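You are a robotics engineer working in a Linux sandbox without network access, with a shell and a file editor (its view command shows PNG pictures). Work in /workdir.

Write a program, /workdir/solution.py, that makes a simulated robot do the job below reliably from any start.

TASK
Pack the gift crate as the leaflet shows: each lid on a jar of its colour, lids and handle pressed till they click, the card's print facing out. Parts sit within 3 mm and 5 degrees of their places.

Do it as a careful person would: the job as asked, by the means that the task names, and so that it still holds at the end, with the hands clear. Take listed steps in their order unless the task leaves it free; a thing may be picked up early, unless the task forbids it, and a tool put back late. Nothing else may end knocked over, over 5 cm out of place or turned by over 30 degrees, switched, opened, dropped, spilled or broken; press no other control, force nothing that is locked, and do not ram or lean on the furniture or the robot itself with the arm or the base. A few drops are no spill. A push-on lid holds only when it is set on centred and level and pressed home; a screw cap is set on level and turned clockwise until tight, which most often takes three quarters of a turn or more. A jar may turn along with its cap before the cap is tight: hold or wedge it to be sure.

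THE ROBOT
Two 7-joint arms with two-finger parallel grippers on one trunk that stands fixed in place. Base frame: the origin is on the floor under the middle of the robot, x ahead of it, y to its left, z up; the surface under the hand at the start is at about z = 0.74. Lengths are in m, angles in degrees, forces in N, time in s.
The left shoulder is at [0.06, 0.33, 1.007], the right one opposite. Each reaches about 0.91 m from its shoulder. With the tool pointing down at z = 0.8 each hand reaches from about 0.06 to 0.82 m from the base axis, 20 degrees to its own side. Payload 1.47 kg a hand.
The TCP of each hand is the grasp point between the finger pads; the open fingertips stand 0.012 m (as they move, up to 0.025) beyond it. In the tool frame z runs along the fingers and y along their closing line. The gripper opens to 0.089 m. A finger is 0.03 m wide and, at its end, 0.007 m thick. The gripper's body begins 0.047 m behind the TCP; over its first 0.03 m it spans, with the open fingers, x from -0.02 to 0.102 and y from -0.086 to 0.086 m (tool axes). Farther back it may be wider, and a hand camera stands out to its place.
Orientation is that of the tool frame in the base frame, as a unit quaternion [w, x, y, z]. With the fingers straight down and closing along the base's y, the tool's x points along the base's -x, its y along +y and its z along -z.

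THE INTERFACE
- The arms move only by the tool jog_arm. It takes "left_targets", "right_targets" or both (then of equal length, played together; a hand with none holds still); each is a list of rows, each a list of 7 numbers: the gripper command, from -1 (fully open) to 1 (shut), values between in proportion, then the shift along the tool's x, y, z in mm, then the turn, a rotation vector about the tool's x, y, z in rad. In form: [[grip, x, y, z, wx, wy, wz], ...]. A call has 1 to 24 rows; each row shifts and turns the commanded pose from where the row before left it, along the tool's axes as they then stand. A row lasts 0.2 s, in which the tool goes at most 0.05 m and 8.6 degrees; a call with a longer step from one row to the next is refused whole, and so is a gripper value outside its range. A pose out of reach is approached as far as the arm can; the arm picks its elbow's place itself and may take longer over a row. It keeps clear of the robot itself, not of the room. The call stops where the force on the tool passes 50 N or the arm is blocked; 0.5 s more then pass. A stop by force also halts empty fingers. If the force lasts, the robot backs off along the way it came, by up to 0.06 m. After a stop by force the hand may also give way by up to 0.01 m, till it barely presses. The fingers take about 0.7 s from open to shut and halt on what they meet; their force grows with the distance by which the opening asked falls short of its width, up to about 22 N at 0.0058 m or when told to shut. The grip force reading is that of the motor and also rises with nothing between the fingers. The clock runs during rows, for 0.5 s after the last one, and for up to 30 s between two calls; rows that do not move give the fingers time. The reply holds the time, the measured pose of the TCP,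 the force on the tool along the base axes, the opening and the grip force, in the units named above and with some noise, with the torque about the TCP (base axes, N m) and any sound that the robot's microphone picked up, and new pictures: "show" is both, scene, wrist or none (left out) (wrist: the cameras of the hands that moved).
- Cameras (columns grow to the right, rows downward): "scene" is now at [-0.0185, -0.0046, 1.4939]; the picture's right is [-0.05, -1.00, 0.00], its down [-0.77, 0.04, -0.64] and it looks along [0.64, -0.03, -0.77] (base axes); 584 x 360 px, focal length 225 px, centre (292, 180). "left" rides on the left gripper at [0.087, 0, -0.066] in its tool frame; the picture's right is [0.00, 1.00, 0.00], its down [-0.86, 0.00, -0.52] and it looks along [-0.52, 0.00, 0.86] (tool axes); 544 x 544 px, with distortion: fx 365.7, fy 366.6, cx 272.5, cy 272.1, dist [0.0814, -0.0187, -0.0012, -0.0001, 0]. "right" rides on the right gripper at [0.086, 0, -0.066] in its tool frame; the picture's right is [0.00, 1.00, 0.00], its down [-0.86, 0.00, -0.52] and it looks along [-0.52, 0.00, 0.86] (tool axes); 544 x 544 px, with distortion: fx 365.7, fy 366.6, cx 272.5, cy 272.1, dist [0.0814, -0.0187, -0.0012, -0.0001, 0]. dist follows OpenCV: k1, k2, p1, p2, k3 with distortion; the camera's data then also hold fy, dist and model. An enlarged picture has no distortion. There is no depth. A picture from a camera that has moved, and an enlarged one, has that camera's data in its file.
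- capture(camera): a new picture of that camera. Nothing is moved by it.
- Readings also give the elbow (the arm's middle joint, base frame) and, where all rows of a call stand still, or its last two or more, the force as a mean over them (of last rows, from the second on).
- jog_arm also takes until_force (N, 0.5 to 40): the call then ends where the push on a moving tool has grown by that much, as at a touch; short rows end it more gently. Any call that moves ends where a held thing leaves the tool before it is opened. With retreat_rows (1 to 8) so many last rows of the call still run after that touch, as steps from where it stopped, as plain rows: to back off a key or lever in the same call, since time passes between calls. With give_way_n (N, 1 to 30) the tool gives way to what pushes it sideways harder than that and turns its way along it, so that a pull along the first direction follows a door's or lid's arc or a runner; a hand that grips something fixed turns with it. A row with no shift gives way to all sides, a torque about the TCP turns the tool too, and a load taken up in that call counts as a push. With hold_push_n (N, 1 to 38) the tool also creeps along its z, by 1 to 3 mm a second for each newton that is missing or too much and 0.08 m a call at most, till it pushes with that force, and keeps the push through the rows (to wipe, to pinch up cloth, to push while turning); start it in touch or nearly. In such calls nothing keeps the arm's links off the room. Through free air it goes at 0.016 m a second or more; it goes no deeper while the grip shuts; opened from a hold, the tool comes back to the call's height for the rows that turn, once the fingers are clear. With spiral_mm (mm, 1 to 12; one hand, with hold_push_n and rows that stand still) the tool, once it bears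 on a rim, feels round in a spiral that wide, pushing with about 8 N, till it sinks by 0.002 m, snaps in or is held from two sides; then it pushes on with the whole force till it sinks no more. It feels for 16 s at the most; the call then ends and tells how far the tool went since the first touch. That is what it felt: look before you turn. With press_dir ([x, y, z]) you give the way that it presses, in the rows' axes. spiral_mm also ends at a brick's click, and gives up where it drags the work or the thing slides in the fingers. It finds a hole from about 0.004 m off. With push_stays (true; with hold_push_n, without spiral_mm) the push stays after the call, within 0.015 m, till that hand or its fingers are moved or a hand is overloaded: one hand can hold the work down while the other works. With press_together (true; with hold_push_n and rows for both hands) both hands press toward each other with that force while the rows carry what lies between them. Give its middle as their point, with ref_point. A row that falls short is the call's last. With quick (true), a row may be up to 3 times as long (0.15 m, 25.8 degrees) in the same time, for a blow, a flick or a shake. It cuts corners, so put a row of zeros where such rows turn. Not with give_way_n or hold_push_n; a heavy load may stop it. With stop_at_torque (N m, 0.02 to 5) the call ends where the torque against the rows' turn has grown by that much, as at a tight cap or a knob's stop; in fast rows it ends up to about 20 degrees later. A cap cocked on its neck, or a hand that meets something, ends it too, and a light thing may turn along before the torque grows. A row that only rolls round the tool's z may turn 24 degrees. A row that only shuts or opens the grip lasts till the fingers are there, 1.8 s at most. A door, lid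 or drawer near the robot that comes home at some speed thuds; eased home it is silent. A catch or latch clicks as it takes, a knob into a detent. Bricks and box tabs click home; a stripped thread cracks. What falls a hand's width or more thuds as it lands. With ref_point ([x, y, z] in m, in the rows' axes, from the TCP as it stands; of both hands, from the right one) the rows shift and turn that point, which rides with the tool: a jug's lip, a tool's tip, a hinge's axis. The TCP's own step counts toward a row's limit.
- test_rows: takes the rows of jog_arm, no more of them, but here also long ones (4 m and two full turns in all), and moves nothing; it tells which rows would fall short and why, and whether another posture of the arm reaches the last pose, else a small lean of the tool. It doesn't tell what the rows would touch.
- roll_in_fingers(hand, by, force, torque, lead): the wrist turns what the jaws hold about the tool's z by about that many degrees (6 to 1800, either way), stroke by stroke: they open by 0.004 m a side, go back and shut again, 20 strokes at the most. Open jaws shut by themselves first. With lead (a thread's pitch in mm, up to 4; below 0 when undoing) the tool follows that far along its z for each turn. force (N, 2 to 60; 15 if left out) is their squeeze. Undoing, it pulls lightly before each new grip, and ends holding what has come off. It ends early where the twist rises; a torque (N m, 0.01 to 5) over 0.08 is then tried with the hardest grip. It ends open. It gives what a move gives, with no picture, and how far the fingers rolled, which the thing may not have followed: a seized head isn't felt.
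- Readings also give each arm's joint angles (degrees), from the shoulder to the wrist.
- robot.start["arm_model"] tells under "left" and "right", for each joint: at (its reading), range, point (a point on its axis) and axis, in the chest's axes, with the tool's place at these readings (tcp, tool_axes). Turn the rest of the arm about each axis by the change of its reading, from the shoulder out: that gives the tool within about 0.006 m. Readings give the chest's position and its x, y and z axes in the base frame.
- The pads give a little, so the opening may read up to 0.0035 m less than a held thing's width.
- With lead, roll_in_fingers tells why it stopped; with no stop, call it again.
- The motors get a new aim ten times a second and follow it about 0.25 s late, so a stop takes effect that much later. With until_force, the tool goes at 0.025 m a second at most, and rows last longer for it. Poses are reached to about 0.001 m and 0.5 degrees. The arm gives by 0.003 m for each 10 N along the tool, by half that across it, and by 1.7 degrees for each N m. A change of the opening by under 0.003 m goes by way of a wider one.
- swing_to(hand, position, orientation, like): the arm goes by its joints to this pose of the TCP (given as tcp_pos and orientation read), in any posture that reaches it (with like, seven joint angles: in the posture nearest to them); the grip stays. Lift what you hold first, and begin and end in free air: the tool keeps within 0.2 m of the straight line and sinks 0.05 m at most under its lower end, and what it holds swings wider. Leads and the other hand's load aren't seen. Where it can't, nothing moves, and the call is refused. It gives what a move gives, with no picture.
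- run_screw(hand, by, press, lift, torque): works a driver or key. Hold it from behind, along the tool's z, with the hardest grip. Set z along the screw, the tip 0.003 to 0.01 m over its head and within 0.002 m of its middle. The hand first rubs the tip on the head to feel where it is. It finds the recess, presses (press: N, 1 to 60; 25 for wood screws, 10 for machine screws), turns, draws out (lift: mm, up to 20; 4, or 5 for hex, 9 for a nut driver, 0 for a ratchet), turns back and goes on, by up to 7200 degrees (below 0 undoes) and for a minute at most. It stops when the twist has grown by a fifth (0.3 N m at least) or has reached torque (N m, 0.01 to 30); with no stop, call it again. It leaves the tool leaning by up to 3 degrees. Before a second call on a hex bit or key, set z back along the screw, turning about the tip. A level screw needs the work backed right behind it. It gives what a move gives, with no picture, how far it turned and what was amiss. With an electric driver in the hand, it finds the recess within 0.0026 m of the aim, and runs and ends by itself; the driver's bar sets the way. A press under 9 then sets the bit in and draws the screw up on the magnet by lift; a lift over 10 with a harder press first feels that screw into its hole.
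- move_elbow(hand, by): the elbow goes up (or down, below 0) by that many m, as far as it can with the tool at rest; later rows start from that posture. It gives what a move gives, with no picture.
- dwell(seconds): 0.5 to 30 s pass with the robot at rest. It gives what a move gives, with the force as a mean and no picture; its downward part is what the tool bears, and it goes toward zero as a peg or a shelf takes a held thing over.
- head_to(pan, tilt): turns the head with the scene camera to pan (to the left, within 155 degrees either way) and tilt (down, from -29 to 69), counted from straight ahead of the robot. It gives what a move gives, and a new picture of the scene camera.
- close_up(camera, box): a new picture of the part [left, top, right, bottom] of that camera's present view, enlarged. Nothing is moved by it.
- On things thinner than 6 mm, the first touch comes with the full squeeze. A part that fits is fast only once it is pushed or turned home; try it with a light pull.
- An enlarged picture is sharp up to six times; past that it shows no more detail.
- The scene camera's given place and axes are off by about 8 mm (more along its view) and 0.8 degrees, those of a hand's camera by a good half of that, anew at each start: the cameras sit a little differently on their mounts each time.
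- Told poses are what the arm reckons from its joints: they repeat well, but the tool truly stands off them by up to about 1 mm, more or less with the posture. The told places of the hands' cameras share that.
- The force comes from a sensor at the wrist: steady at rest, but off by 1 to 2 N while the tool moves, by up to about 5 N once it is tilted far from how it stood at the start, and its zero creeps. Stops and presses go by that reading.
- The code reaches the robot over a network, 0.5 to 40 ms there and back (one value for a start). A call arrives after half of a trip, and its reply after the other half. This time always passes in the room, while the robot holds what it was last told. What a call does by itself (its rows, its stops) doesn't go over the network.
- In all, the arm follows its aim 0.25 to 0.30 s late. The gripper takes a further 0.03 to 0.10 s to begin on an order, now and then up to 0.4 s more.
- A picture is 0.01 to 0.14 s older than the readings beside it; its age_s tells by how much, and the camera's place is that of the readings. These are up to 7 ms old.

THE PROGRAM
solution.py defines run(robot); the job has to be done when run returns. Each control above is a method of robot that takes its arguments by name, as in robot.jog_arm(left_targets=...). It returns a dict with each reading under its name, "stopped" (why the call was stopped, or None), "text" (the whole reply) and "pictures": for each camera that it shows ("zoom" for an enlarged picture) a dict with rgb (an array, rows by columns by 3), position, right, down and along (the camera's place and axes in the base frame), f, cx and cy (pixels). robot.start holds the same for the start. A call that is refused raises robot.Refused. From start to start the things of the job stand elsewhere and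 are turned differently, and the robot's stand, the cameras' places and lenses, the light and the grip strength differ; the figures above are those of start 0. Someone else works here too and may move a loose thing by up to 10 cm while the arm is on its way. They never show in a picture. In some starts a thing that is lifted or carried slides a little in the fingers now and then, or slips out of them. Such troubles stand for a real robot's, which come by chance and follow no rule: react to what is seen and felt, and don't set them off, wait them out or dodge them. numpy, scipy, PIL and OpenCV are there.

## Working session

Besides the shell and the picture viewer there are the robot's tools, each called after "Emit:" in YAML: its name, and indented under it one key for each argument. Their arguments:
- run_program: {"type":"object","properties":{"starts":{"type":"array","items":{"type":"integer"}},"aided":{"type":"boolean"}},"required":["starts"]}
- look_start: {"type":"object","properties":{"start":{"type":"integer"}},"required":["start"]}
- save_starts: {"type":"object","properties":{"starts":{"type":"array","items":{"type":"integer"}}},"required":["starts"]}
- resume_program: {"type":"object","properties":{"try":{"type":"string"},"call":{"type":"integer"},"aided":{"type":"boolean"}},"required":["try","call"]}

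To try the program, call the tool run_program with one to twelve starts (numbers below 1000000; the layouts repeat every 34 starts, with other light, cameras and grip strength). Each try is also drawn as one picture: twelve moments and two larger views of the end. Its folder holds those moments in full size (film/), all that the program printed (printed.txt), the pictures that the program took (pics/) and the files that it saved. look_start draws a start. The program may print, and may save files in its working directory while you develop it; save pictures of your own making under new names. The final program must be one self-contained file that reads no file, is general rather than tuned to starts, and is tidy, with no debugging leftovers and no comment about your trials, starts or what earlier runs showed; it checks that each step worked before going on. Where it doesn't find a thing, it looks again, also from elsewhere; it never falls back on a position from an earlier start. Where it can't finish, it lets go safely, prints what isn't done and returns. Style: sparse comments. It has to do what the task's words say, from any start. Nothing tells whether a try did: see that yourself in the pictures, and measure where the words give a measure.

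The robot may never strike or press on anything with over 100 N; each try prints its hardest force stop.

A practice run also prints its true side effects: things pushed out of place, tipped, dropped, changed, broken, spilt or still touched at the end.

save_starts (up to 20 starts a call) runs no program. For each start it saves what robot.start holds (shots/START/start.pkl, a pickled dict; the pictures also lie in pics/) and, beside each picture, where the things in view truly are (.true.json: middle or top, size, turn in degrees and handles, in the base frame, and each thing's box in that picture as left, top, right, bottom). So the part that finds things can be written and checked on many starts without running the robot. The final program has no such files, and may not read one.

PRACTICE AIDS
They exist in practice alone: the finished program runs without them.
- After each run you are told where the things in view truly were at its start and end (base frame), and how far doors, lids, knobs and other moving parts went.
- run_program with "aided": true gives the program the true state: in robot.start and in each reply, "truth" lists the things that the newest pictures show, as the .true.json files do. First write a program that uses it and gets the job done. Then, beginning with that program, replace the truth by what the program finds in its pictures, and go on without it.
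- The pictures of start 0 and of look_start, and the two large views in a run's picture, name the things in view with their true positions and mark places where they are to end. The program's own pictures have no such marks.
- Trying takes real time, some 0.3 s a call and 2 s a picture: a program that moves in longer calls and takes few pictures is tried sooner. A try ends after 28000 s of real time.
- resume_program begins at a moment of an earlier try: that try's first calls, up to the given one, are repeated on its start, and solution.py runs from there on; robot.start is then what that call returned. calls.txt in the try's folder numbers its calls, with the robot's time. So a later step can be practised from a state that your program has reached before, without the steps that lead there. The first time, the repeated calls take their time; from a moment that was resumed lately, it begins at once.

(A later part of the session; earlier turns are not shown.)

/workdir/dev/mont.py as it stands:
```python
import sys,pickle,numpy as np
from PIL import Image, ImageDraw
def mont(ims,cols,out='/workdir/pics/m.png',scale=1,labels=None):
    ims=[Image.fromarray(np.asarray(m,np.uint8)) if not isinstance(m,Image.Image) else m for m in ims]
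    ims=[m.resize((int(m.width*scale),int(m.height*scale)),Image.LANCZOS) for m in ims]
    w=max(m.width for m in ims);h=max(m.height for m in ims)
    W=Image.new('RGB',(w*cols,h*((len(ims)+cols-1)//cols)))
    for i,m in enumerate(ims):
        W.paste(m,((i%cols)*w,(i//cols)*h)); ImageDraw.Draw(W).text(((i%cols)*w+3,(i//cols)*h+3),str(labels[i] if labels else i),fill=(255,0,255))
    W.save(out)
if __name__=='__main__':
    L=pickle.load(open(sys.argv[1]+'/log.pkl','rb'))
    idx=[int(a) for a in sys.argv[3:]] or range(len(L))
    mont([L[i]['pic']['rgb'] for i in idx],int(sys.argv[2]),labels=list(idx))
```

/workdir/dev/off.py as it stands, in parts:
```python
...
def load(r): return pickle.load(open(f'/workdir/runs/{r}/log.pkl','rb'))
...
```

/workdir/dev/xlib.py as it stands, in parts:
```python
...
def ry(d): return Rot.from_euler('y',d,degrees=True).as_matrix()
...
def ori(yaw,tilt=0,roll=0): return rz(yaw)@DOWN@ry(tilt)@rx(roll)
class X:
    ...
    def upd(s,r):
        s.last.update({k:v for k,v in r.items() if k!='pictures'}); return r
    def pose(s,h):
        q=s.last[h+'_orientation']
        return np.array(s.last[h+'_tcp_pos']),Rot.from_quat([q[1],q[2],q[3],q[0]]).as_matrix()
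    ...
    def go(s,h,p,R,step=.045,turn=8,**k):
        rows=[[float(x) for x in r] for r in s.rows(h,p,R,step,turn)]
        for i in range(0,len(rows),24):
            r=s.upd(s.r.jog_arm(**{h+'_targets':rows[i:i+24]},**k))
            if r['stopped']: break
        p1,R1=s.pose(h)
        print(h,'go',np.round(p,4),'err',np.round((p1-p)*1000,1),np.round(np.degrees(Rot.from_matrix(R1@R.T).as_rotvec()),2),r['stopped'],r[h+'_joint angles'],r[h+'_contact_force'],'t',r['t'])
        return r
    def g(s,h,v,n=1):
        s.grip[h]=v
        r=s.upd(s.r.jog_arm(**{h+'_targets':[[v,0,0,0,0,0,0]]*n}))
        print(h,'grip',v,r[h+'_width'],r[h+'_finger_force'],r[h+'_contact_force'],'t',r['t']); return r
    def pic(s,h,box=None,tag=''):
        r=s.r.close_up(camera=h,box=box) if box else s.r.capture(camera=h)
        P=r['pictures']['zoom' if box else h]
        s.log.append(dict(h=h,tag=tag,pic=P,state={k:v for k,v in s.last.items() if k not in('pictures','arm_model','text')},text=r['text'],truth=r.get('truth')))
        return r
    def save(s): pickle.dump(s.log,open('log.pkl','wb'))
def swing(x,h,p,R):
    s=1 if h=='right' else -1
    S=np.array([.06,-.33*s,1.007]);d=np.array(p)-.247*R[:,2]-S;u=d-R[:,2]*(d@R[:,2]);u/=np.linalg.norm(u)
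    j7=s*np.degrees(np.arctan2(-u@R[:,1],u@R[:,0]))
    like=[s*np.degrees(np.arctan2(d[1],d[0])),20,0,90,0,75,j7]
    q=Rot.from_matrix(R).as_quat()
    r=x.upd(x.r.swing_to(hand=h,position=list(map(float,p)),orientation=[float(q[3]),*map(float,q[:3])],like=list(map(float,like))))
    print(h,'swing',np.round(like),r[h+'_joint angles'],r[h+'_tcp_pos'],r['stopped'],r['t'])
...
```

View /workdir/pics/m.png

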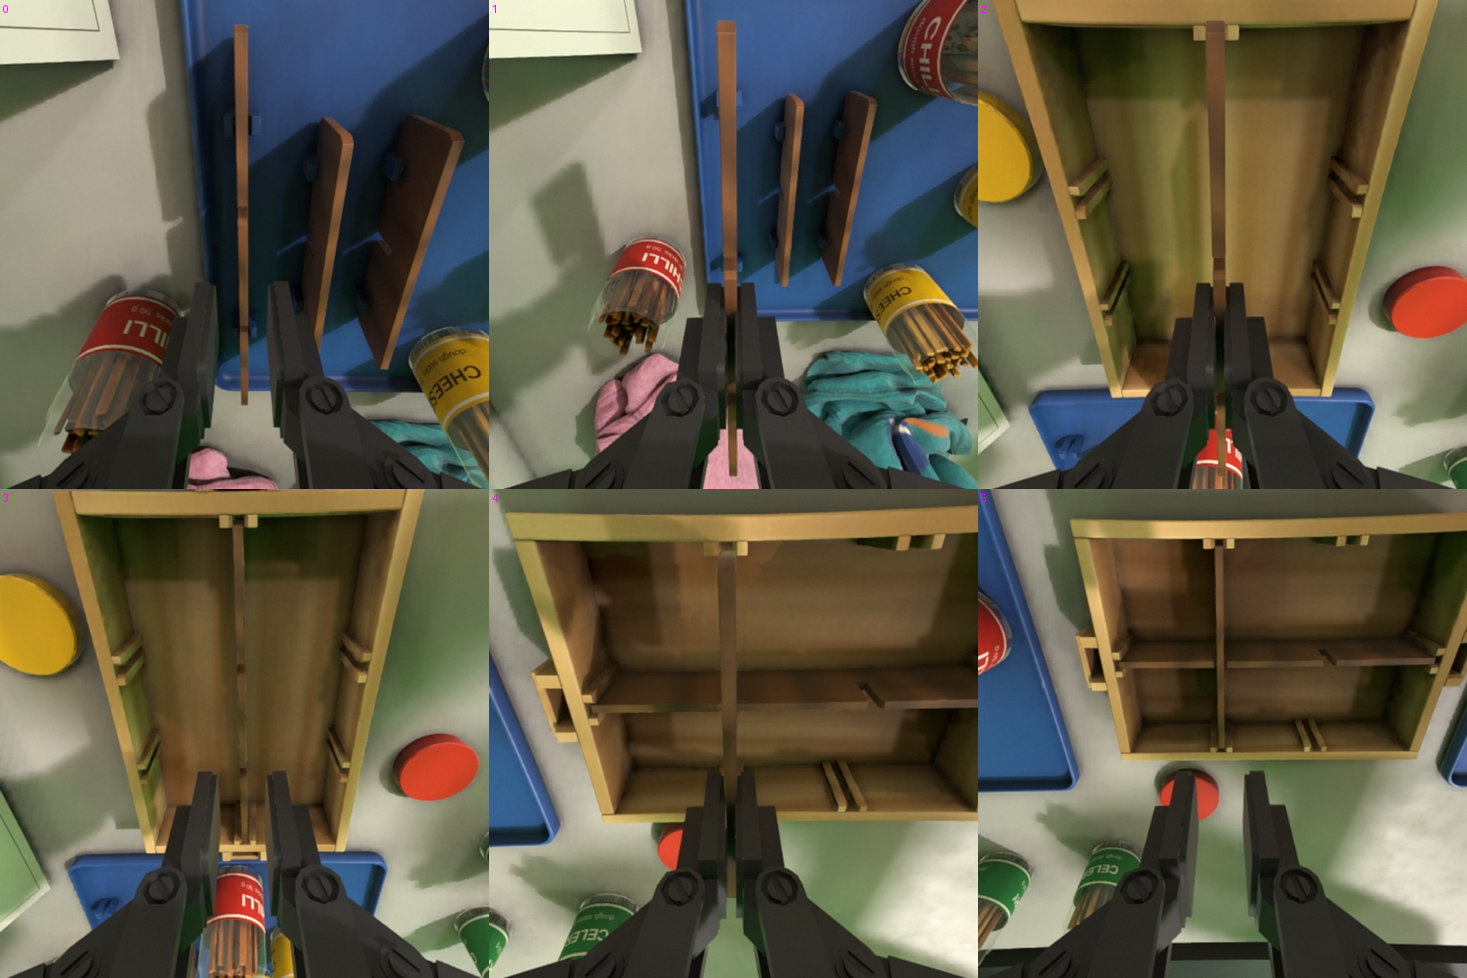

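```bash
cd /workdir/dev; cat > e4.py <<'EOF'
def run(robot):
    x=X(robot)
    h='right'
    swing(x,h,[.6017,-.1768,.95],ori(-98))
    x.g(h,0.2)
    x.go(h,[.6017,-.1768,.83],ori(-98));x.go(h,[.6017,-.1768,.787],ori(-98),until_force=4)
    x.g(h,1);x.pic(h)
    x.go(h,[.6017,-.1768,.80],ori(-98));r=robot.dwell(seconds=.5);print(r['right_contact_force'],r['right_moment'])
    x.go(h,[.50,-.1768,.80],ori(-98));x.pic(h)
    x.go(h,[.50,-.1768,.787],ori(-98),until_force=4)
    x.g(h,0.2);x.go(h,[.50,-.1768,.95],ori(-98));x.pic(h)
    x.save()
EOF
cat xlib.py e4.py > ../solution.py
```

```text
(no output)
```

Emit:
run_program:
  starts: [18]
  aided: true

```text
start 18: the program ran to its end; ended at 15 s after 14 calls; force stops 0; side effects: none; picture: runs/007_start18/film.png
truly, at the start (base frame, m): gift crate middle [0.672, -0.121, 0.764], turned -98.0 degrees; long divider middle [0.789, 0.164, 0.766], turned -92.0 degrees; short divider middle [0.715, 0.167, 0.766], turned -2.0 degrees; short divider middle [0.752, 0.166, 0.766], turned -2.0 degrees; chilli jar middle [0.659, 0.127, 0.786], turned -131.0 degrees; chilli jar middle [0.449, 0.007, 0.782], turned -150.0 degrees; celery jar middle [0.576, 0.253, 0.786], turned -92.0 degrees; celery jar middle [0.391, 0.21, 0.782], turned -3.0 degrees; cheese jar middle [0.658, 0.25, 0.786], turned 28.0 degrees; cheese jar middle [0.576, 0.123, 0.786], turned 83.0 degrees; gift card middle [0.782, -0.354, 0.774], turned -90.0 degrees; red lid middle [0.378, -0.319, 0.746], turned -164.0 degrees; red lid middle [0.839, -0.412, 0.746], turned 174.0 degrees; green lid middle [0.572, -0.407, 0.75], turned -20.0 degrees; green lid middle [0.686, -0.413, 0.75], turned 176.0 degrees; yellow lid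 middle [0.7, -0.575, 0.746], turned 164.0 degrees
truly, at the end (base frame, m): gift crate middle [0.569, -0.121, 0.764], turned -98.0 degrees; long divider middle [0.789, 0.164, 0.766], turned -92.0 degrees; short divider middle [0.715, 0.167, 0.766], turned -2.0 degrees; short divider middle [0.752, 0.166, 0.766], turned -2.0 degrees; chilli jar middle [0.659, 0.127, 0.786], turned -131.0 degrees; chilli jar middle [0.449, 0.007, 0.782], turned -150.0 degrees; celery jar middle [0.576, 0.253, 0.786], turned -92.0 degrees; celery jar middle [0.391, 0.21, 0.782], turned -3.0 degrees; cheese jar middle [0.658, 0.25, 0.786], turned 28.0 degrees; cheese jar middle [0.576, 0.123, 0.786], turned 83.0 degrees; gift card middle [0.782, -0.354, 0.774], turned -90.0 degrees; red lid middle [0.378, -0.319, 0.746], turned -164.0 degrees; red lid middle [0.839, -0.412, 0.746], turned 174.0 degrees; green lid middle [0.572, -0.407, 0.75], turned -20.0 degrees; green lid middle [0.686, -0.413, 0.75], turned 176.0 degrees; yellow lid middle [0.7, -0.575, 0.746], turned 164.0 degrees
right swing [ 16.  20.   0.  90.   0.  75. -66.] [10.3, 18.6, 6.4, 96.1, -2.4, 65.4, -64.4] [0.6017, -0.1772, 0.9496] None 2.4
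right grip 0.2 0.0355 0.1 [0.7, 0.2, 0.1] t 3.5
right go [ 0.6017 -0.1768  0.83  ] err [0.2 0.6 0.3] [ 0.16 -0.01  0.3 ] None [10.3, 26.9, 6.2, 104.5, -3.7, 48.7, -64.0] [0.6, 0.3, 0.2] t 4.7
right go [ 0.6017 -0.1768  0.787 ] err [-0.4  0.1 -0.3] [ 0.09  0.08 -0.28] None [10.5, 31.2, 5.8, 105.9, -4.3, 43.1, -63.0] [0.4, 0.1, 0.3] t 7.0
right grip 1 0.0072 28.0 [0.4, 0.0, 0.3] t 8.2
right go [ 0.6017 -0.1768  0.8   ] err [-0.1 -0.6  0. ] [-0.55  0.28  0.13] None [10.6, 30.0, 5.9, 105.1, -4.8, 45.5, -63.2] [0.0, 0.1, -2.2] t 9.1
[0.1, -0.1, -2.4] [-0.13, 0.2, 0.0]
right go [ 0.5    -0.1768  0.8   ] err [ 0.1  0.8 -0.7] [ 0.3  -0.35  0.13] None [11.1, 14.7, 8.1, 129.5, -3.4, 35.6, -60.4] [0.3, 0.0, -2.5] t 11.5
right go [ 0.5    -0.1768  0.787 ] err [-0.6 -0.2  0.3] [ 0.06 -0.25  0.13] None [11.2, 16.4, 7.9, 129.6, -3.9, 34.0, -60.0] [0.3, 0.3, -2.1] t 12.6
right grip 0.2 0.0355 0.1 [-0.1, -0.1, 0.0] t 13.8
right go [ 0.5    -0.1768  0.95  ] err [ 1.6 -0.2  0.1] [-0.08  0.09 -0.44] None [10.0, 0.6, 9.1, 119.1, -0.1, 60.3, -62.4] [0.3, 0.2, 0.6] t 15.1
```

```bash
cd /workdir/dev; cat >> xlib.py <<'EOF'
def reach(h,p,R):
    S=np.array([.06,.33 if h=='left' else -.33,1.007]);d=np.array(p)-.247*R[:,2]-S;a=d@R[:,2]
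    return round(float(np.hypot(a,np.sqrt(d@d-a*a)-.0757)),4)
def fm(x,h,tag=''):
    r=x.upd(x.r.dwell(seconds=.5));print('   F',tag,r[h+'_contact_force'],r[h+'_moment'],r[h+'_width'],r[h+'_finger_force'])
EOF
sed -i "s/,r\['stopped'\],r\[h+'_joint angles'\],r\[h+'_contact_force'\],'t',r\['t'\])/,(r['stopped'] or '')[:20],'j4',r[h+'_joint angles'][3],r[h+'_contact_force'],[l for l in extra(r)[0] if 'allow' not in l and not l.startswith('stopped')])/" xlib.py
cat > e5.py <<'EOF'
def run(robot):
    x=X(robot)
    h='left'
    swing(x,h,[.7,.2,.95],ori(88))
    x.g(h,.6)
    for X_ in(.74,.75,.76,.77):
        print(reach(h,[X_,.164,.85],ori(88)));x.go(h,[X_,.164,.85],ori(88));x.go(h,[X_,.164,.85],ori(88))
    R=ry(-7)@ori(88)
    c=np.array([.789,.164,.778]);p=c-R[:,2]*.018
    print(reach(h,p,R),reach(h,p-.03*R[:,2],R))
    x.go(h,p-.03*R[:,2],R);x.go(h,p-.03*R[:,2],R);x.pic(h)
    x.go(h,p,R,until_force=3);x.go(h,p,R);fm(x,h)
    x.g(h,.95);fm(x,h,'light');x.pic(h)
    x.g(h,1);fm(x,h,'full');x.pic(h)
    for d in(.003,.006,.009,.012,.02,.03):
        x.go(h,p-d*R[:,2],R,until_force=6);fm(x,h)
    x.pic(h)
    h='right'
    R=ry(-4)@ori(-90);c=np.array([.782,-.354,.794]);p=c-R[:,2]*.018
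    swing(x,h,[.7,-.33,.97],ori(-90));x.g(h,.6)
    print(reach(h,p,R),reach(h,p-.03*R[:,2],R))
    x.go(h,p-.03*R[:,2],R);x.go(h,p-.03*R[:,2],R);x.pic(h)
    x.go(h,p,R,until_force=3);x.go(h,p,R);fm(x,h)
    x.g(h,1);fm(x,h,'full');x.pic(h)
    for d in(.003,.006,.009,.012,.02,.03):
        x.go(h,p-d*R[:,2],R,until_force=6);fm(x,h)
    x.pic(h)
    x.save()
EOF
cat xlib.py e5.py > ../solution.py
```

```text
(no output)
```

Emit:
run_program:
  starts: [18]
  aided: true

```text
start 18: the program ran to its end; ended at 64 s after 59 calls; force stops 0; side effects: gc long is still touched; gc card is still touched; picture: runs/008_start18/film.png
truly, at the start (base frame, m): gift crate middle [0.672, -0.121, 0.764], turned -98.0 degrees; long divider middle [0.789, 0.164, 0.766], turned -92.0 degrees; short divider middle [0.715, 0.167, 0.766], turned -2.0 degrees; short divider middle [0.752, 0.166, 0.766], turned -2.0 degrees; chilli jar middle [0.659, 0.127, 0.786], turned -131.0 degrees; chilli jar middle [0.449, 0.007, 0.782], turned -150.0 degrees; celery jar middle [0.576, 0.253, 0.786], turned -92.0 degrees; celery jar middle [0.391, 0.21, 0.782], turned -3.0 degrees; cheese jar middle [0.658, 0.25, 0.786], turned 28.0 degrees; cheese jar middle [0.576, 0.123, 0.786], turned 83.0 degrees; gift card middle [0.782, -0.354, 0.774], turned -90.0 degrees; red lid middle [0.378, -0.319, 0.746], turned -164.0 degrees; red lid middle [0.839, -0.412, 0.746], turned 174.0 degrees; green lid middle [0.572, -0.407, 0.75], turned -20.0 degrees; green lid middle [0.686, -0.413, 0.75], turned 176.0 degrees; yellow lid middle [0.7, -0.575, 0.746], turned 164.0 degrees
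truly, at the end (base frame, m): gift crate middle [0.672, -0.121, 0.764], turned -98.0 degrees; long divider middle [0.786, 0.164, 0.797], turned -92.0 degrees; short divider middle [0.717, 0.167, 0.766], turned -2.0 degrees; short divider middle [0.754, 0.166, 0.766], turned -2.0 degrees; chilli jar middle [0.661, 0.126, 0.786], turned -131.0 degrees; chilli jar middle [0.449, 0.007, 0.782], turned -150.0 degrees; celery jar middle [0.578, 0.252, 0.786], turned -92.0 degrees; celery jar middle [0.391, 0.21, 0.782], turned -3.0 degrees; cheese jar middle [0.66, 0.249, 0.786], turned 28.0 degrees; cheese jar middle [0.578, 0.122, 0.786], turned 83.0 degrees; gift card middle [0.781, -0.354, 0.804], turned -90.0 degrees; red lid middle [0.378, -0.319, 0.746], turned -164.0 degrees; red lid middle [0.839, -0.412, 0.746], turned 174.0 degrees; green lid middle [0.574, -0.406, 0.75], turned -21.0 degrees; green lid middle [0.688, -0.413, 0.75], turned 175.0 degrees; yellow lid middle [0.7, -0.575, 0.746], turned 164.0 degrees

left go [0.7861 0.164  0.8018] err [ 0.1  0.3 -1.7] [ 0.12 -0.38 -0.02]  j4 42.8 [-0.3, -0.8, -0.2] []
   F  [-1.1, -0.2, -0.2] [0.04, 0.09, -0.07] 0.004 10.3
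left go [0.7857 0.164  0.8048] err [-0.2  0.   0.5] [ 0.26 -0.06  0.31]  j4 41.2 [2.0, -0.4, 0.5] []
   F  [1.6, -0.4, 0.4] [0.07, 0.07, -0.06] 0.004 11.2
left go [0.7853 0.164  0.8078] err [ 0.4 -0.2 -0.2] [-0.21  0.11  0.2 ]  j4 40.9 [0.4, -0.1, 0.1] []
   F  [0.4, -0.4, 0.0] [0.05, 0.06, 0.0] 0.004 10.4
left go [0.7844 0.164  0.8157] err [-0.7  0.1 -0.6] [-0.19  0.11 -0.2 ]  j4 42.4 [0.3, -0.3, 0.0] []
   F  [0.2, -0.1, 0.0] [0.03, 0.04, 0.0] 0.004 10.4
left go [0.7832 0.164  0.8256] err [0.1 0.  0.4] [ 0.21  0.02 -0.18]  j4 42.3 [0.1, 0.1, 0.1] []
   F  [0.3, -0.2, 0.0] [0.03, 0.04, -0.01] 0.004 10.3
right swing [  0.  20.   0.  90.   0.  75. -90.] [-0.8, 36.0, 1.3, 66.2, -0.9, 78.1, -89.5] [0.7005, -0.3302, 0.9697] None 41.3
right grip 0.6 0.0177 0.0 [0.1, 0.3, 0.0] t 42.9
0.6301 0.6309
right go [ 0.7787 -0.354   0.8419] err [ 0.4 -0.2  1. ] [0.07 0.19 0.41]  j4 49.4 [-0.2, 0.1, 0.4] []
right go [ 0.7787 -0.354   0.8419] err [-0.8 -0.1 -0.8] [-0.08  0.19 -0.08]  j4 50.3 [0.1, 0.0, 0.4] []
right go [ 0.7807 -0.354   0.812 ] err [ 0.3  0.1 -0.5] [-0.08 -0.13 -0.08]  j4 51.6 [0.0, 0.0, 0.3] []
right go [ 0.7807 -0.354   0.812 ] err [ 0.3  0.2 -0.4] [-0.08 -0.3  -0.08]  j4 51.7 [-0.2, 0.2, 0.2] []
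   F  [-0.2, 0.1, 0.1] [-0.02, -0.03, 0.01] 0.0177 0.0
right grip 1 0.0029 24.7 [-1.3, -1.1, 2.1] t 51.3
   F full [-1.1, -1.4, 2.3] [0.0, 0.06, -0.01] 0.0029 25.0
right go [ 0.7805 -0.354   0.8149] err [-0.1  0.2 -0.7] [ 0.16 -0.05 -0.08]  j4 51.3 [-1.3, 0.2, 0.0] []
   F  [-1.4, 0.4, -0.4] [0.03, 0.07, -0.02] 0.0029 24.8
right go [ 0.7803 -0.354   0.8179] err [-0.  -0.4  0.3] [-0.24  0.03 -0.09]  j4 50.8 [0.1, 0.0, -0.5] []
   F  [-0.1, 0.4, -0.2] [-0.05, -0.02, -0.01] 0.0029 25.1
right go [ 0.7801 -0.354   0.8209] err [-0.   0.   0.2] [ 0.15 -0.05  0.25]  j4 50.8 [0.2, -0.6, 0.1] []
   F  [-0.3, 0.0, -0.1] [0.0, -0.02, 0.0] 0.0029 24.8
right go [ 0.7799 -0.354   0.8239] err [-0.   0.5 -0.1] [-0.09  0.03  0.24]  j4 50.8 [0.3, 0.1, -0.3] []
   F  [0.3, 0.2, -0.1] [-0.02, 0.04, 0.0] 0.0029 25.2
right go [ 0.7793 -0.354   0.8319] err [ 0.4 -0.5  0.2] [-0.07  0.03 -0.25]  j4 50.4 [0.3, 0.0, 0.0] []
   F  [0.1, 0.3, 0.0] [-0.04, 0.01, 0.0] 0.0029 25.3
right go [ 0.7787 -0.354   0.8419] err [-0.2 -0.2  0.8] [ 0.42 -0.13 -0.31]  j4 50.7 [-0.4, 0.0, -0.1] []
   F  [0.0, -0.1, -0.1] [0.01, 0.0, 0.0] 0.0029 25.0
```

```bash
cd /workdir; head -38 runs/008_start18/printed.txt | sed 's/left //' | cut -c1-250
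```

```text
swing [ 11.  20.   0.  90.   0.  75. -81.] [9.3, 39.3, 3.6, 64.2, -2.3, 76.6, -79.4] [0.6999, 0.2001, 0.9496] None 5.0
grip 0.6 0.0177 0.1 [0.2, -0.2, 0.0] t 6.4
0.6307
go [0.74  0.164 0.85 ] err [ 0.   0.1 -0.7] [0.   0.16 0.06]  j4 50.2 [0.8, 0.0, 0.2] []
go [0.74  0.164 0.85 ] err [ 0.4 -0.1  1.1] [0.   0.   0.06]  j4 49.9 [0.3, -0.3, -0.2] []
0.6403
go [0.75  0.164 0.85 ] err [-0.5 -0.7 -0.1] [0.   0.   0.06]  j4 42.1 [0.0, -0.5, 0.8] []
go [0.75  0.164 0.85 ] err [0.  0.3 0. ] [0.   0.   0.06]  j4 42.0 [0.0, -0.2, 0.2] []
0.65
go [0.76  0.164 0.85 ] err [-0.3  0.3 -0.4] [-0.   -0.16 -0.43]  j4 23.6 [0.3, -0.3, -0.3] []
go [0.76  0.164 0.85 ] err [-0.4  0.5  0.8] [-0.   -0.16  0.06]  j4 23.6 [0.1, -0.4, 0.0] []
0.6596
go [0.77  0.164 0.85 ] err [-10.5   0.4   0.7] [-0.   -0.16  0.06]  j4 23.6 [0.1, -0.4, 0.0] ['left hand out of reach, approached as far as the arm can: row 1 (row 1: the arm is stretched; short by 0.012 m and 0.0 degrees)']
go [0.77  0.164 0.85 ] err [-10.5   0.5   0.7] [-0.   -0.16  0.06]  j4 23.6 [-0.1, -0.4, 0.0] ['left hand out of reach, approached as far as the arm can: row 1 (row 1: the arm is stretched; short by 0.01 m and 0.0 degrees)']
0.6415 0.6398
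go [0.7832 0.164  0.8256] err [-0.9  0.  -1.1] [-0.03  0.43 -0.03]  j4 41.4 [0.3, -0.1, -0.7] []
go [0.7832 0.164  0.8256] err [ 0.6 -0.4  0.6] [-0.2  -0.21 -0.04]  j4 42.7 [0.1, -0.1, -0.1] []
go [0.7868 0.164  0.7959] err [-0.3  0.   0.3] [ 0.28 -0.22 -0.01]  j4 41.5 [0.3, 0.0, 0.1] []
go [0.7868 0.164  0.7959] err [-0.   0.2 -0.9] [-0.12  0.35  0.05]  j4 38.9 [0.6, -0.4, 0.4] []
   F  [0.3, -0.1, 0.0] [0.02, 0.04, 0.01] 0.0177 0.0
grip 0.95 0.0044 11.0 [0.3, -0.1, 0.2] t 19.8
   F light [0.4, -0.1, 0.2] [0.04, 0.14, -0.08] 0.0044 10.9
grip 1 0.0044 11.2 [0.3, -0.1, 0.2] t 26.4
   F full [0.3, -0.1, 0.4] [0.04, 0.13, -0.09] 0.0044 10.9
go [0.7864 0.164  0.7988] err [-0.3  0.1 -1.8] [-0.04  0.43  0.05]  j4 39.7 [-0.2, 1.0, -3.4] []
   F  [-1.1, -0.4, 0.5] [0.01, 0.12, -0.13] 0.004 10.9
go [0.7861 0.164  0.8018] err [ 0.1  0.3 -1.7] [ 0.12 -0.38 -0.02]  j4 42.8 [-0.3, -0.8, -0.2] []
   F  [-1.1, -0.2, -0.2] [0.04, 0.09, -0.07] 0.004 10.3
go [0.7857 0.164  0.8048] err [-0.2  0.   0.5] [ 0.26 -0.06  0.31]  j4 41.2 [2.0, -0.4, 0.5] []
   F  [1.6, -0.4, 0.4] [0.07, 0.07, -0.06] 0.004 11.2
go [0.7853 0.164  0.8078] err [ 0.4 -0.2 -0.2] [-0.21  0.11  0.2 ]  j4 40.9 [0.4, -0.1, 0.1] []
   F  [0.4, -0.4, 0.0] [0.05, 0.06, 0.0] 0.004 10.4
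go [0.7844 0.164  0.8157] err [-0.7  0.1 -0.6] [-0.19  0.11 -0.2 ]  j4 42.4 [0.3, -0.3, 0.0] []
   F  [0.2, -0.1, 0.0] [0.03, 0.04, 0.0] 0.004 10.4
go [0.7832 0.164  0.8256] err [0.1 0.  0.4] [ 0.21  0.02 -0.18]  j4 42.3 [0.1, 0.1, 0.1] []
   F  [0.3, -0.2, 0.0] [0.03, 0.04, -0.01] 0.004 10.3
right swing [  0.  20.   0.  90.   0.  75. -90.] [-0.8, 36.0, 1.3, 66.2, -0.9, 78.1, -89.5] [0.7005, -0.3302, 0.9697] None 41.3
right grip 0.6 0.0177 0.0 [0.1, 0.3, 0.0] t 42.9
```

```bash
cd /workdir/dev; cat > e6.py <<'EOF'
def run(robot):
    x=X(robot)
    h='left'
    cx,cy=.593,-.06
    x.grip[h]=.55
    x.go(h,[.69,.243,.93],ori(90))
    x.go(h,[.69,.243,.83],ori(90));x.go(h,[.69,.243,.795],ori(90),step=.01,until_force=4);x.g(h,1)
    x.go(h,[.69,.243,.90],ori(90),step=.02)
    x.go(h,[cx-.023,-.092,.90],ori(180));x.go(h,[cx-.023,-.092,.845],ori(180));x.go(h,[cx-.023,-.092,.845],ori(180))
    x.go(h,[cx-.023,-.092,.792],ori(180),step=.004,until_force=6)
    x.g(h,.6);x.go(h,[cx-.023,-.092,.95],ori(180))
    for (a,b,z,yw),(u,v) in zip([(.604,.136,.744,180),(.367,.082,.74,90),(.355,.198,.74,90)],[(.625,.004),(.625,-.06),(.561,-.06)]):
        x.grip[h]=-.7
        x.go(h,[a,b,.95],ori(yw));x.go(h,[a,b,.88],ori(yw));x.pic(h);x.go(h,[a,b,z+.073],ori(yw));x.g(h,1);x.go(h,[a,b,.94],ori(yw));fm(x,h,'jar')
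        x.go(h,[u,v,.94],ori(135));x.go(h,[u,v,.875],ori(135));x.pic(h);x.go(h,[u,v,.815],ori(135),until_force=4);x.g(h,-.45);x.go(h,[u,v,.95],ori(135))
    x.pic(h)
    x.go(h,[.4,.45,1.05],ori(90))
    h='right'
    for k,((a,b,z,yw),(u,v)) in enumerate(zip([(.514,-.346,.744,-180),(.664,-.315,.744,-180),(.396,-.428,.74,-90)],[(.625,.004),(.625,-.06),(.561,-.06)])):
        x.grip[h]=-.55
        x.go(h,[a,b,.97],ori(yw));x.go(h,[a,b,.83],ori(yw));x.pic(h);x.go(h,[a,b,z+.024],ori(yw));x.g(h,1);x.go(h,[a,b,.95],ori(yw));x.pic(h)
        u+=(0,.0015,.003)[k]
        x.go(h,[u,v,.95],ori(-135));x.go(h,[u,v,.865],ori(-135));x.go(h,[u,v,.865],ori(-135));x.pic(h)
        for f in (3,5,8,8):
            x.go(h,[u,v,.838],ori(-135),step=.002,until_force=f);fm(x,h)
        x.g(h,-.45);x.go(h,[u,v,.88],ori(-135));x.pic(h);x.go(h,[u,v,.97],ori(-135))
    x.save()
EOF
cat xlib.py e6.py > ../solution.py
```

```text
(no output)
```

Emit:
resume_program:
  try: "006_start11"
  call: 81
  aided: true

```text
start 11: the program ran to its end; ended at 252 s after 121 calls; force stops 0; side effects: none; picture: runs/009_start11/film.png
truly, at the start (base frame, m): gift crate middle [0.59, -0.06, 0.764], turned -90.0 degrees; long divider middle [0.728, 0.22, 0.766], turned -90.0 degrees; short divider middle [0.654, 0.22, 0.766], turned 0.0 degrees; short divider middle [0.691, 0.22, 0.766], turned 0.0 degrees; chilli jar middle [0.605, 0.136, 0.786], turned 26.0 degrees; chilli jar middle [0.793, 0.286, 0.782], turned 39.0 degrees; celery jar middle [0.355, 0.198, 0.782], turned -130.0 degrees; celery jar middle [0.367, 0.082, 0.782], turned -160.0 degrees; cheese jar middle [0.589, 0.314, 0.786], turned 157.0 degrees; cheese jar middle [0.543, 0.225, 0.786], turned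 22.0 degrees; gift card middle [0.732, -0.304, 0.774], turned -90.0 degrees; red lid middle [0.514, -0.346, 0.75], turned -90.0 degrees; red lid middle [0.456, 0.001, 0.746], turned 114.0 degrees; green lid middle [0.396, -0.428, 0.746], turned -83.0 degrees; green lid middle [0.664, -0.315, 0.75], turned 6.0 degrees; yellow lid middle [0.714, -0.102, 0.746], turned -172.0 degrees
truly, at the end (base frame, m): gift crate middle [0.589, -0.061, 0.764], turned -90.0 degrees; long divider middle [0.593, -0.061, 0.767], turned -90.0 degrees; short divider middle [0.593, -0.029, 0.767], turned 90.0 degrees; short divider middle [0.593, -0.093, 0.767], turned 90.0 degrees; chilli jar middle [0.624, 0.004, 0.789], turned -19.0 degrees; chilli jar middle [0.793, 0.286, 0.782], turned 39.0 degrees; celery jar middle [0.562, -0.061, 0.789], turned -85.0 degrees; celery jar middle [0.625, -0.06, 0.789], turned -115.0 degrees; cheese jar middle [0.588, 0.314, 0.786], turned 157.0 degrees; cheese jar middle [0.541, 0.225, 0.786], turned 22.0 degrees; gift card middle [0.732, -0.304, 0.774], turned -90.0 degrees; red lid middle [0.624, 0.004, 0.829], turned -45.0 degrees; red lid middle [0.456, 0.001, 0.746], turned 114.0 degrees; green lid middle [0.562, -0.061, 0.83], turned -123.0 degrees; green lid middle [0.625, -0.06, 0.829], turned 53.0 degrees; yellow lid middle [0.714, -0.102, 0.746], turned -172.0 degrees
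[-0.26  0.02  0.18] stopped in row 8 (ri j4 82.9 [-0.3, 0.4, -0.4] ['heard: snap']
   F  [-0.5, 0.4, -0.9] [-0.06, -0.08, 0.0] 0.0524 27.1
right go [ 0.6265 -0.06    0.838 ] err [ 0.2 -0.1  9.3] [-0.02 -0.26  0.13] stopped in row 5 (ri j4 83.4 [-0.1, 0.2, 0.1] []
   F  [-0.3, 0.0, -0.2] [0.01, -0.07, 0.0] 0.0524 27.0
right go [ 0.6265 -0.06    0.838 ] err [0.5 0.7 9.2] [-0.09  0.21  0.03] stopped in row 5 (ri j4 82.7 [-0.1, -0.2, 0.3] []
   F  [-0.2, 0.0, -0.1] [0.0, -0.08, 0.0] 0.0524 27.3
right grip -0.45 0.0644 0.0 [-0.3, 0.3, -0.3] t 220.9
right go [ 0.6265 -0.06    0.88  ] err [-0.1 -0.3 -1.2] [-0.09  0.21  0.03]  j4 81.1 [-0.3, 0.1, -0.4] []
right go [ 0.6265 -0.06    0.97  ] err [ 0.  -0.1  0.4] [ 0.34 -0.23  0.18]  j4 72.1 [-0.1, 0.3, -0.5] []
right go [ 0.396 -0.428  0.97 ] err [-0.3  0.2  1.7] [-0.16 -0.    0.16]  j4 138.9 [-0.5, 0.0, -0.5] []
right go [ 0.396 -0.428  0.83 ] err [0.5 0.7 0. ] [-0.    0.16  0.16]  j4 151.9 [-0.2, 0.1, -0.4] []
right go [ 0.396 -0.428  0.764] err [ 0.2  0.2 -0.2] [-0.16 -0.   -0.32]  j4 153.7 [0.0, 0.2, 0.1] []
right grip 1 0.0524 27.5 [-0.3, 0.1, -0.1] t 229.9
right go [ 0.396 -0.428  0.95 ] err [-0.5 -0.7  0.3] [0.32 0.   0.16]  j4 141.5 [-0.3, 0.0, -0.6] []
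right go [ 0.564 -0.06   0.95 ] err [ 0.9 -1.3 -0.1] [-0.17 -0.19 -0.08]  j4 92.7 [-0.4, -0.3, -0.4] []
right go [ 0.564 -0.06   0.865] err [ 0.1 -0.2 -0.3] [-0.15  0.06 -0.08]  j4 99.3 [-0.2, 0.0, -0.3] []
right go [ 0.564 -0.06   0.865] err [-0.1  0.3 -0.2] [ 0.36  0.03 -0.08]  j4 99.6 [-0.3, 0.1, -0.2] []
right go [ 0.564 -0.06   0.838] err [ 0.1  0.4 17.4] [ 0.36  0.03 -0.08] stopped in row 8 (ri j4 100.0 [-0.1, 0.2, 0.1] []
   F  [-0.3, -0.3, -0.2] [0.05, -0.02, 0.01] 0.0524 27.4
right go [ 0.564 -0.06   0.838] err [ 0.3  1.2 17.4] [-0.19  0.17 -0.08] stopped in row 4 (ri j4 99.4 [-0.3, -0.3, 0.1] []
   F  [-0.5, 0.2, 0.0] [0.04, -0.03, -0.01] 0.0524 27.4
right go [ 0.564 -0.06   0.838] err [ 0.7  0.9 14.2] [ 0.21  0.09 -0.08] stopped in row 6 (ri j4 99.8 [-0.4, 0.1, -0.1] []
   F  [-0.5, 0.1, -0.3] [-0.01, -0.08, 0.0] 0.052 26.8
right go [ 0.564 -0.06   0.838] err [0.8 1.2 9.6] [ 0.31 -0.74  0.39] stopped in row 8 (ri j4 100.8 [-0.6, 0.0, 0.5] []
   F  [-0.6, -0.3, 0.8] [0.04, -0.07, 0.0] 0.052 26.8
right grip -0.45 0.0644 0.1 [-0.4, 0.0, 0.1] t 250.0
right go [ 0.564 -0.06   0.88 ] err [ 1.1 -0.6  0.8] [ 0.24 -0.27 -0.08]  j4 98.9 [-0.1, 0.2, 0.0] []
right go [ 0.564 -0.06   0.97 ] err [-0.4  0.6  0.1] [-0.04  0.11 -0.08]  j4 90.2 [-0.3, -0.2, 0.0] []
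```

```bash
cd /workdir; grep -E -A1 'F jar|0.838\]|0.815\]' runs/009_start11/printed.txt | head -26| sed -E 's/\] \[[^]]*\]/]/' | cut -c1-150; python3 - <<'EOF'
import sys;sys.path.insert(0,'dev')
from off import *
L=load('009_start11')
print(len(L))
mont([L[i]['pic']['rgb'] for i in (2,5,6,8,9,18)],3,scale=.9)
EOF
```

```text
   F jar [-0.1, 0.0, -0.7] 0.0516 27.8
left go [0.625 0.004 0.94 ] err [ 0.   0.1 -0.4]  j4 66.5 [-0.2, 0.1, -0.8] []
--
left go [0.625 0.004 0.815] err [0.3 0.3 5.1] stopped in row 2 (le j4 76.2 [0.0, 0.3, 0.6] []
left grip -0.45 0.0644 0.0 [-0.2, 0.2, 0.0] t 128.9
--
   F jar [-0.2, 0.0, -0.5] 0.0512 27.2
left go [ 0.625 -0.06   0.94 ] err [-0.3 -0.3  1.6]  j4 46.2 [0.0, 0.2, -0.7] []
--
left go [ 0.625 -0.06   0.815] err [-0.3 -0.2  5.3] stopped in row 2 (le j4 61.4 [-0.4, 0.0, 0.7] []
left grip -0.45 0.0652 0.1 [-0.2, 0.0, 0.3] t 146.4
--
   F jar [-0.1, 0.0, -0.2] 0.0516 28.3
left go [ 0.561 -0.06   0.94 ] err [0.9 0.4 0.6]  j4 73.2 [0.1, -0.3, 0.5] []
--
left go [ 0.561 -0.06   0.815] err [-0.5  0.   5.3] stopped in row 2 (le j4 83.1 [-0.1, -0.1, 0.6] []
left grip -0.45 0.0644 0.0 [-0.4, 0.0, 0.4] t 163.3
--
right go [0.625 0.004 0.838] err [ 0.2 -0.1  9. ] stopped in row 11 (r j4 72.2 [-0.3, 0.3, -0.9] ['heard: snap']
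   F  [-0.2, 0.3, -1.2] 0.0528 27.6
right go [0.625 0.004 0.838] err [0.2 0.6 8.9] stopped in row 5 (ri j4 72.7 [-0.3, 0.4, -0.2] []
   F  [-0.5, 0.5, -0.4] 0.0528 27.8
right go [0.625 0.004 0.838] err [0.7 0.3 9.2] stopped in row 5 (ri j4 72.7 [-0.3, 0.1, 0.0] []
   F  [0.0, 0.4, -0.3] 0.0528 27.7
right go [0.625 0.004 0.838] err [0.6 0.9 9.1] stopped in row 5 (ri j4 71.4 [-0.4, 0.2, 0.0] []
   F  [-0.2, 0.0, -0.6] 0.0528 27.7
19
```

View /workdir/pics/m.png

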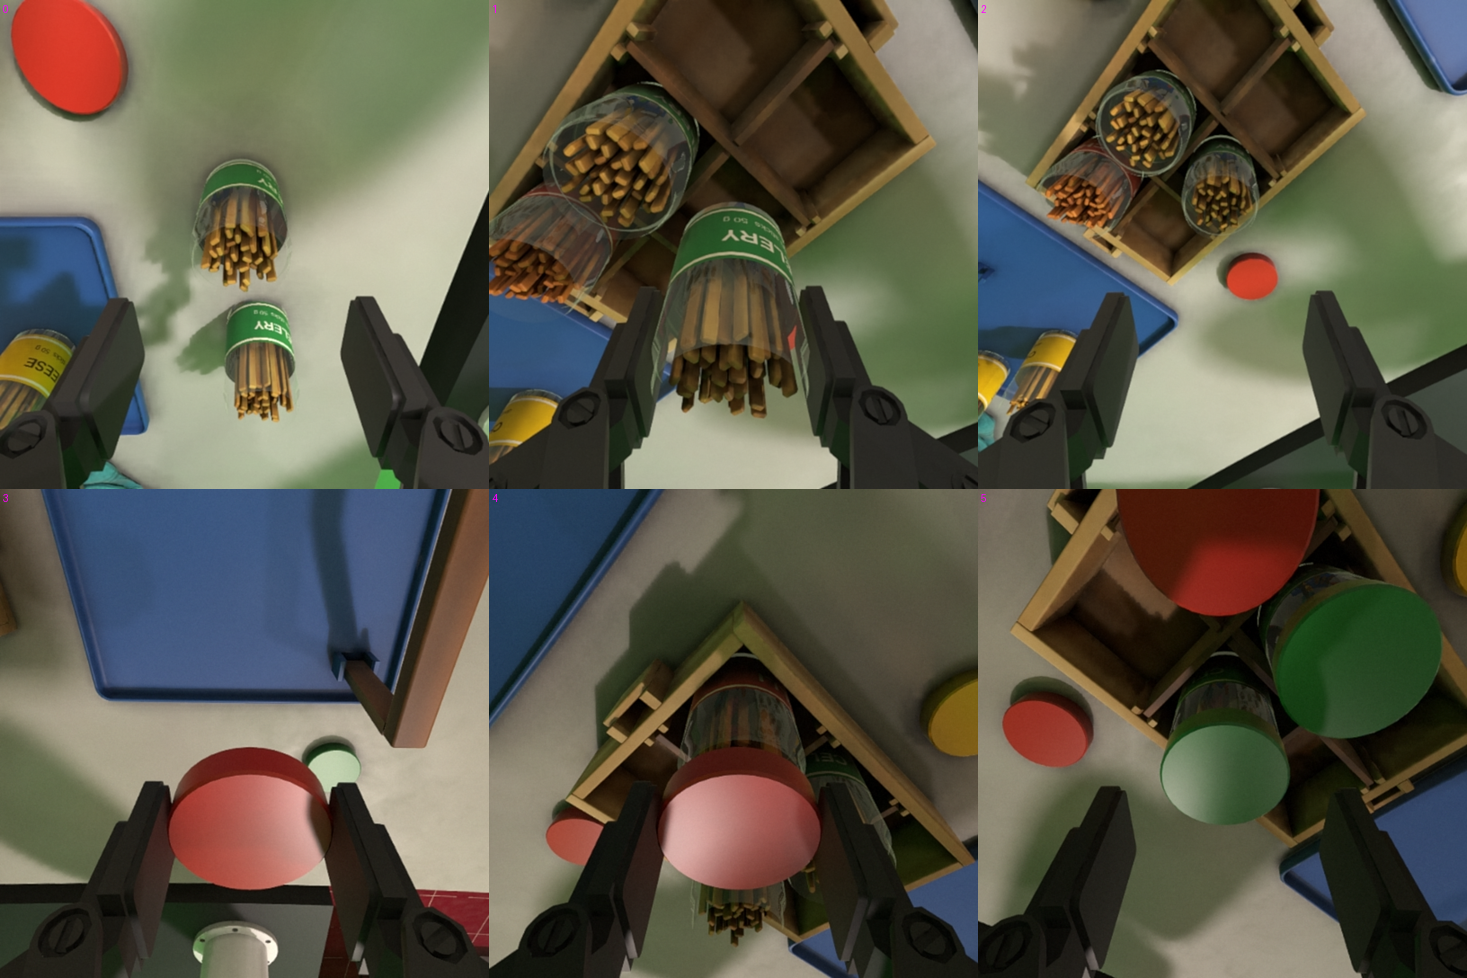

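```bash
cd /workdir/dev; tail -1 ../runs/009_start11/calls.txt; cat > e7.py <<'EOF'
def run(robot):
    x=X(robot)
    h='right'
    cx,cy=.593,-.061
    x.grip[h]=1
    x.go(h,[.562,-.061,.87],ori(-135))
    for f in(5,10,20):
        r=x.go(h,[.562,-.061,.845],ori(-135),step=.002,until_force=f)
    print(r.keys())
    x.go(h,[.562,-.061,.97],ori(-135));x.grip[h]=0
    x.go(h,[.609,-.428,.97],ori(-180));x.go(h,[.609,-.428,.90],ori(-180));x.pic(h)
    x.go(h,[.609,-.428,.868],ori(-180),until_force=4);x.g(h,1);x.pic(h);x.go(h,[.609,-.428,.90],ori(-180),step=.01);x.go(h,[.609,-.428,1.0],ori(-180));fm(x,h);x.pic(h)
    x.go(h,[cx,cy,1.0],ori(-90));x.pic(h);x.go(h,[cx,cy,.92],ori(-90));x.go(h,[cx,cy,.92],ori(-90));x.pic(h);x.pic('scene',[250,120,350,200])
    for f in(3,6,12,20,30):
        r=x.go(h,[cx,cy,.855],ori(-90),step=.003,until_force=f)
        if 'heard' in r: break
    x.pic('scene',[250,120,350,200]);fm(x,h)
    z=x.pose(h)[0][2]
    x.go(h,[cx,cy,z+.006],ori(-90),step=.002);fm(x,h)
    x.go(h,[cx,cy,z-.002],ori(-90),step=.002,until_force=6);fm(x,h)
    x.g(h,0.2);x.go(h,[cx,cy,1.0],ori(-90));x.pic(h)
    x.grip[h]=.6
    x.go(h,[.732,-.304-.028,.95],ori(-90));x.go(h,[.732,-.332,.85],ori(-90));x.pic(h);x.go(h,[.732,-.332,.812],ori(-90),until_force=4);x.g(h,1)
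    x.go(h,[.732,-.332,.85],ori(-90),step=.01);x.go(h,[.732,-.332,.95],ori(-90));x.pic(h)
    p=[cx-.0712,cy-.028]
    x.go(h,[*p,.95],ori(-90));x.go(h,[*p,.86],ori(-90));x.go(h,[*p,.86],ori(-90));x.pic(h);x.pic('scene',[250,120,350,200])
    x.go(h,[*p,.805],ori(-90),step=.003,until_force=4);x.pic(h)
    x.g(h,.75);x.go(h,[*p,.95],ori(-90));x.pic(h);x.pic('scene',[250,120,350,200])
    x.go(h,[.47,cy,.87],ori(-15,-35));x.pic(h)
    x.save()
EOF
cat xlib.py e7.py > ../solution.py
```

```text
202 251.8 s jog_arm
```

Emit:
resume_program:
  try: "009_start11"
  call: 202
  aided: true

```text
start 11: the program ran to its end; ended at 309 s after 52 calls; force stops 0; side effects: none; picture: runs/010_start11/film.png
truly, at the start (base frame, m): gift crate middle [0.59, -0.06, 0.764], turned -90.0 degrees; long divider middle [0.728, 0.22, 0.766], turned -90.0 degrees; short divider middle [0.654, 0.22, 0.766], turned 0.0 degrees; short divider middle [0.691, 0.22, 0.766], turned 0.0 degrees; chilli jar middle [0.605, 0.136, 0.786], turned 26.0 degrees; chilli jar middle [0.793, 0.286, 0.782], turned 39.0 degrees; celery jar middle [0.355, 0.198, 0.782], turned -130.0 degrees; celery jar middle [0.367, 0.082, 0.782], turned -160.0 degrees; cheese jar middle [0.589, 0.314, 0.786], turned 157.0 degrees; cheese jar middle [0.543, 0.225, 0.786], turned 22.0 degrees; gift card middle [0.732, -0.304, 0.774], turned -90.0 degrees; red lid middle [0.514, -0.346, 0.75], turned -90.0 degrees; red lid middle [0.456, 0.001, 0.746], turned 114.0 degrees; green lid middle [0.396, -0.428, 0.746], turned -83.0 degrees; green lid middle [0.664, -0.315, 0.75], turned 6.0 degrees; yellow lid middle [0.714, -0.102, 0.746], turned -172.0 degrees
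truly, at the end (base frame, m): gift crate middle [0.589, -0.061, 0.764], turned -90.0 degrees; long divider middle [0.593, -0.061, 0.767], turned -90.0 degrees; short divider middle [0.593, -0.029, 0.767], turned 90.0 degrees; short divider middle [0.593, -0.093, 0.767], turned 90.0 degrees; chilli jar middle [0.623, 0.003, 0.789], turned -19.0 degrees; chilli jar middle [0.793, 0.286, 0.782], turned 39.0 degrees; celery jar middle [0.565, -0.06, 0.789], turned -84.0 degrees; celery jar middle [0.624, -0.061, 0.789], turned -115.0 degrees; cheese jar middle [0.588, 0.314, 0.786], turned 157.0 degrees; cheese jar middle [0.541, 0.225, 0.786], turned 22.0 degrees; gift card middle [0.522, -0.061, 0.78], turned -90.0 degrees; red lid middle [0.623, 0.003, 0.829], turned -45.0 degrees; red lid middle [0.456, 0.001, 0.746], turned 114.0 degrees; green lid middle [0.565, -0.06, 0.829], turned -122.0 degrees; green lid middle [0.624, -0.061, 0.829], turned 53.0 degrees; yellow lid middle [0.714, -0.102, 0.746], turned -172.0 degrees
.8
right go [ 0.609 -0.428  0.9  ] err [-0.4 -0.3  0.2] [-0.11 -0.11  0.11]  j4 101.9 [-0.5, 0.1, -0.6] []
right go [ 0.609 -0.428  1.   ] err [ 0.5 -0.1  0.7] [ 0.34  0.11 -0.34]  j4 90.5 [-0.5, 0.3, -0.9] []
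   F  [-0.4, 0.1, -0.6] [0.0, -0.06, 0.0] 0.018 27.8
right go [ 0.593 -0.061  1.   ] err [-1.   0.1 -1. ] [-0.08 -0.08 -0.  ]  j4 78.3 [-0.3, -0.4, -1.0] []
right go [ 0.593 -0.061  0.92 ] err [-0.3  0.1  0.6] [-0.08 -0.24 -0.  ]  j4 87.9 [-0.6, 0.3, -0.2] []
right go [ 0.593 -0.061  0.92 ] err [ 0.4 -0.2 -0.3] [-0.08 -0.08 -0.  ]  j4 87.7 [-0.2, -0.1, -0.7] []
right go [ 0.593 -0.061  0.855] err [ 0.4  0.7 24.1] [-0.    0.16  0.32] stopped in row 16 (r j4 90.5 [-0.7, 0.7, -1.9] ['heard: snap']
   F  [-1.1, 0.7, -2.6] [-0.05, -0.12, 0.01] 0.018 27.6
right go [ 0.593  -0.061   0.8851] err [-0.5 -0.9 -1.2] [-0.08  0.24 -0.  ]  j4 90.5 [-0.5, 0.2, -6.1] []
   F  [-0.4, 0.1, -6.1] [-0.06, -0.04, 0.0] 0.018 27.8
right go [ 0.593  -0.061   0.8771] err [0.7 0.4 2. ] [-0.08  0.24 -0.16]  j4 90.4 [-0.1, -0.2, -2.2] []
   F  [1.2, 0.5, -1.1] [-0.04, -0.04, -0.01] 0.018 27.9
right grip 0.2 0.0356 0.0 [-0.2, 0.0, -0.3] t 286.0
right go [ 0.593 -0.061  1.   ] err [-0.5 -0.3  0.5] [ 0.16  0.   -0.  ]  j4 78.1 [-0.1, 0.3, 0.1] []
right go [ 0.732 -0.332  0.95 ] err [-0.4 -0.2 -0.5] [ 0.32  0.   -0.  ]  j4 52.9 [-0.1, 0.4, 0.2] []
right go [ 0.732 -0.332  0.85 ] err [ 0.6 -0.8 -1.4] [ 0.08  0.08 -0.  ]  j4 64.7 [-0.5, 0.1, 0.1] []
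right go [ 0.732 -0.332  0.812] err [-0.8 -0.6  0.3] [-0.41  0.08 -0.  ]  j4 67.3 [-0.1, 0.2, 0.2] []
right grip 1 0.0028 25.0 [0.5, 0.0, 0.1] t 293.6
right go [ 0.732 -0.332  0.85 ] err [0.1 0.6 0.6] [ 0.16  0.   -0.  ]  j4 65.1 [-0.5, -0.4, -0.3] []
right go [ 0.732 -0.332  0.95 ] err [-0.4 -0.3 -1.4] [ 0.24  0.08 -0.  ]  j4 53.0 [-0.3, -0.1, -0.2] []
right go [ 0.5218 -0.089   0.95  ] err [ 0.4 -1.4 -1.7] [-0.08 -0.24 -0.16]  j4 106.7 [-0.2, -0.6, 0.0] []
right go [ 0.5218 -0.089   0.86  ] err [-0.3  1.3  0.2] [-0.16 -0.    0.16]  j4 112.8 [-0.3, -0.1, -0.1] []
right go [ 0.5218 -0.089   0.86  ] err [0.9 0.1 0.6] [-0.16 -0.   -0.  ]  j4 112.7 [-0.3, -0.1, -0.1] []
right go [ 0.5218 -0.089   0.805 ] err [ 0.4 -0.4 13.7] [ 0.  0. -0.] stopped in row 16 (r j4 114.3 [-0.4, 0.0, 0.6] []
right grip 0.75 0.0108 0.1 [-0.2, 0.1, 0.0] t 305.2
right go [ 0.5218 -0.089   0.95  ] err [ 1.2 -0.5  0.8] [ 0.   -0.16 -0.  ]  j4 106.3 [-0.1, -0.5, 0.0] []
right go [ 0.47  -0.061  0.87 ] err [-1.4  0.9 -0.9] [0.31 0.35 0.03]  j4 134.9 [0.4, -0.1, 0.8] []
```

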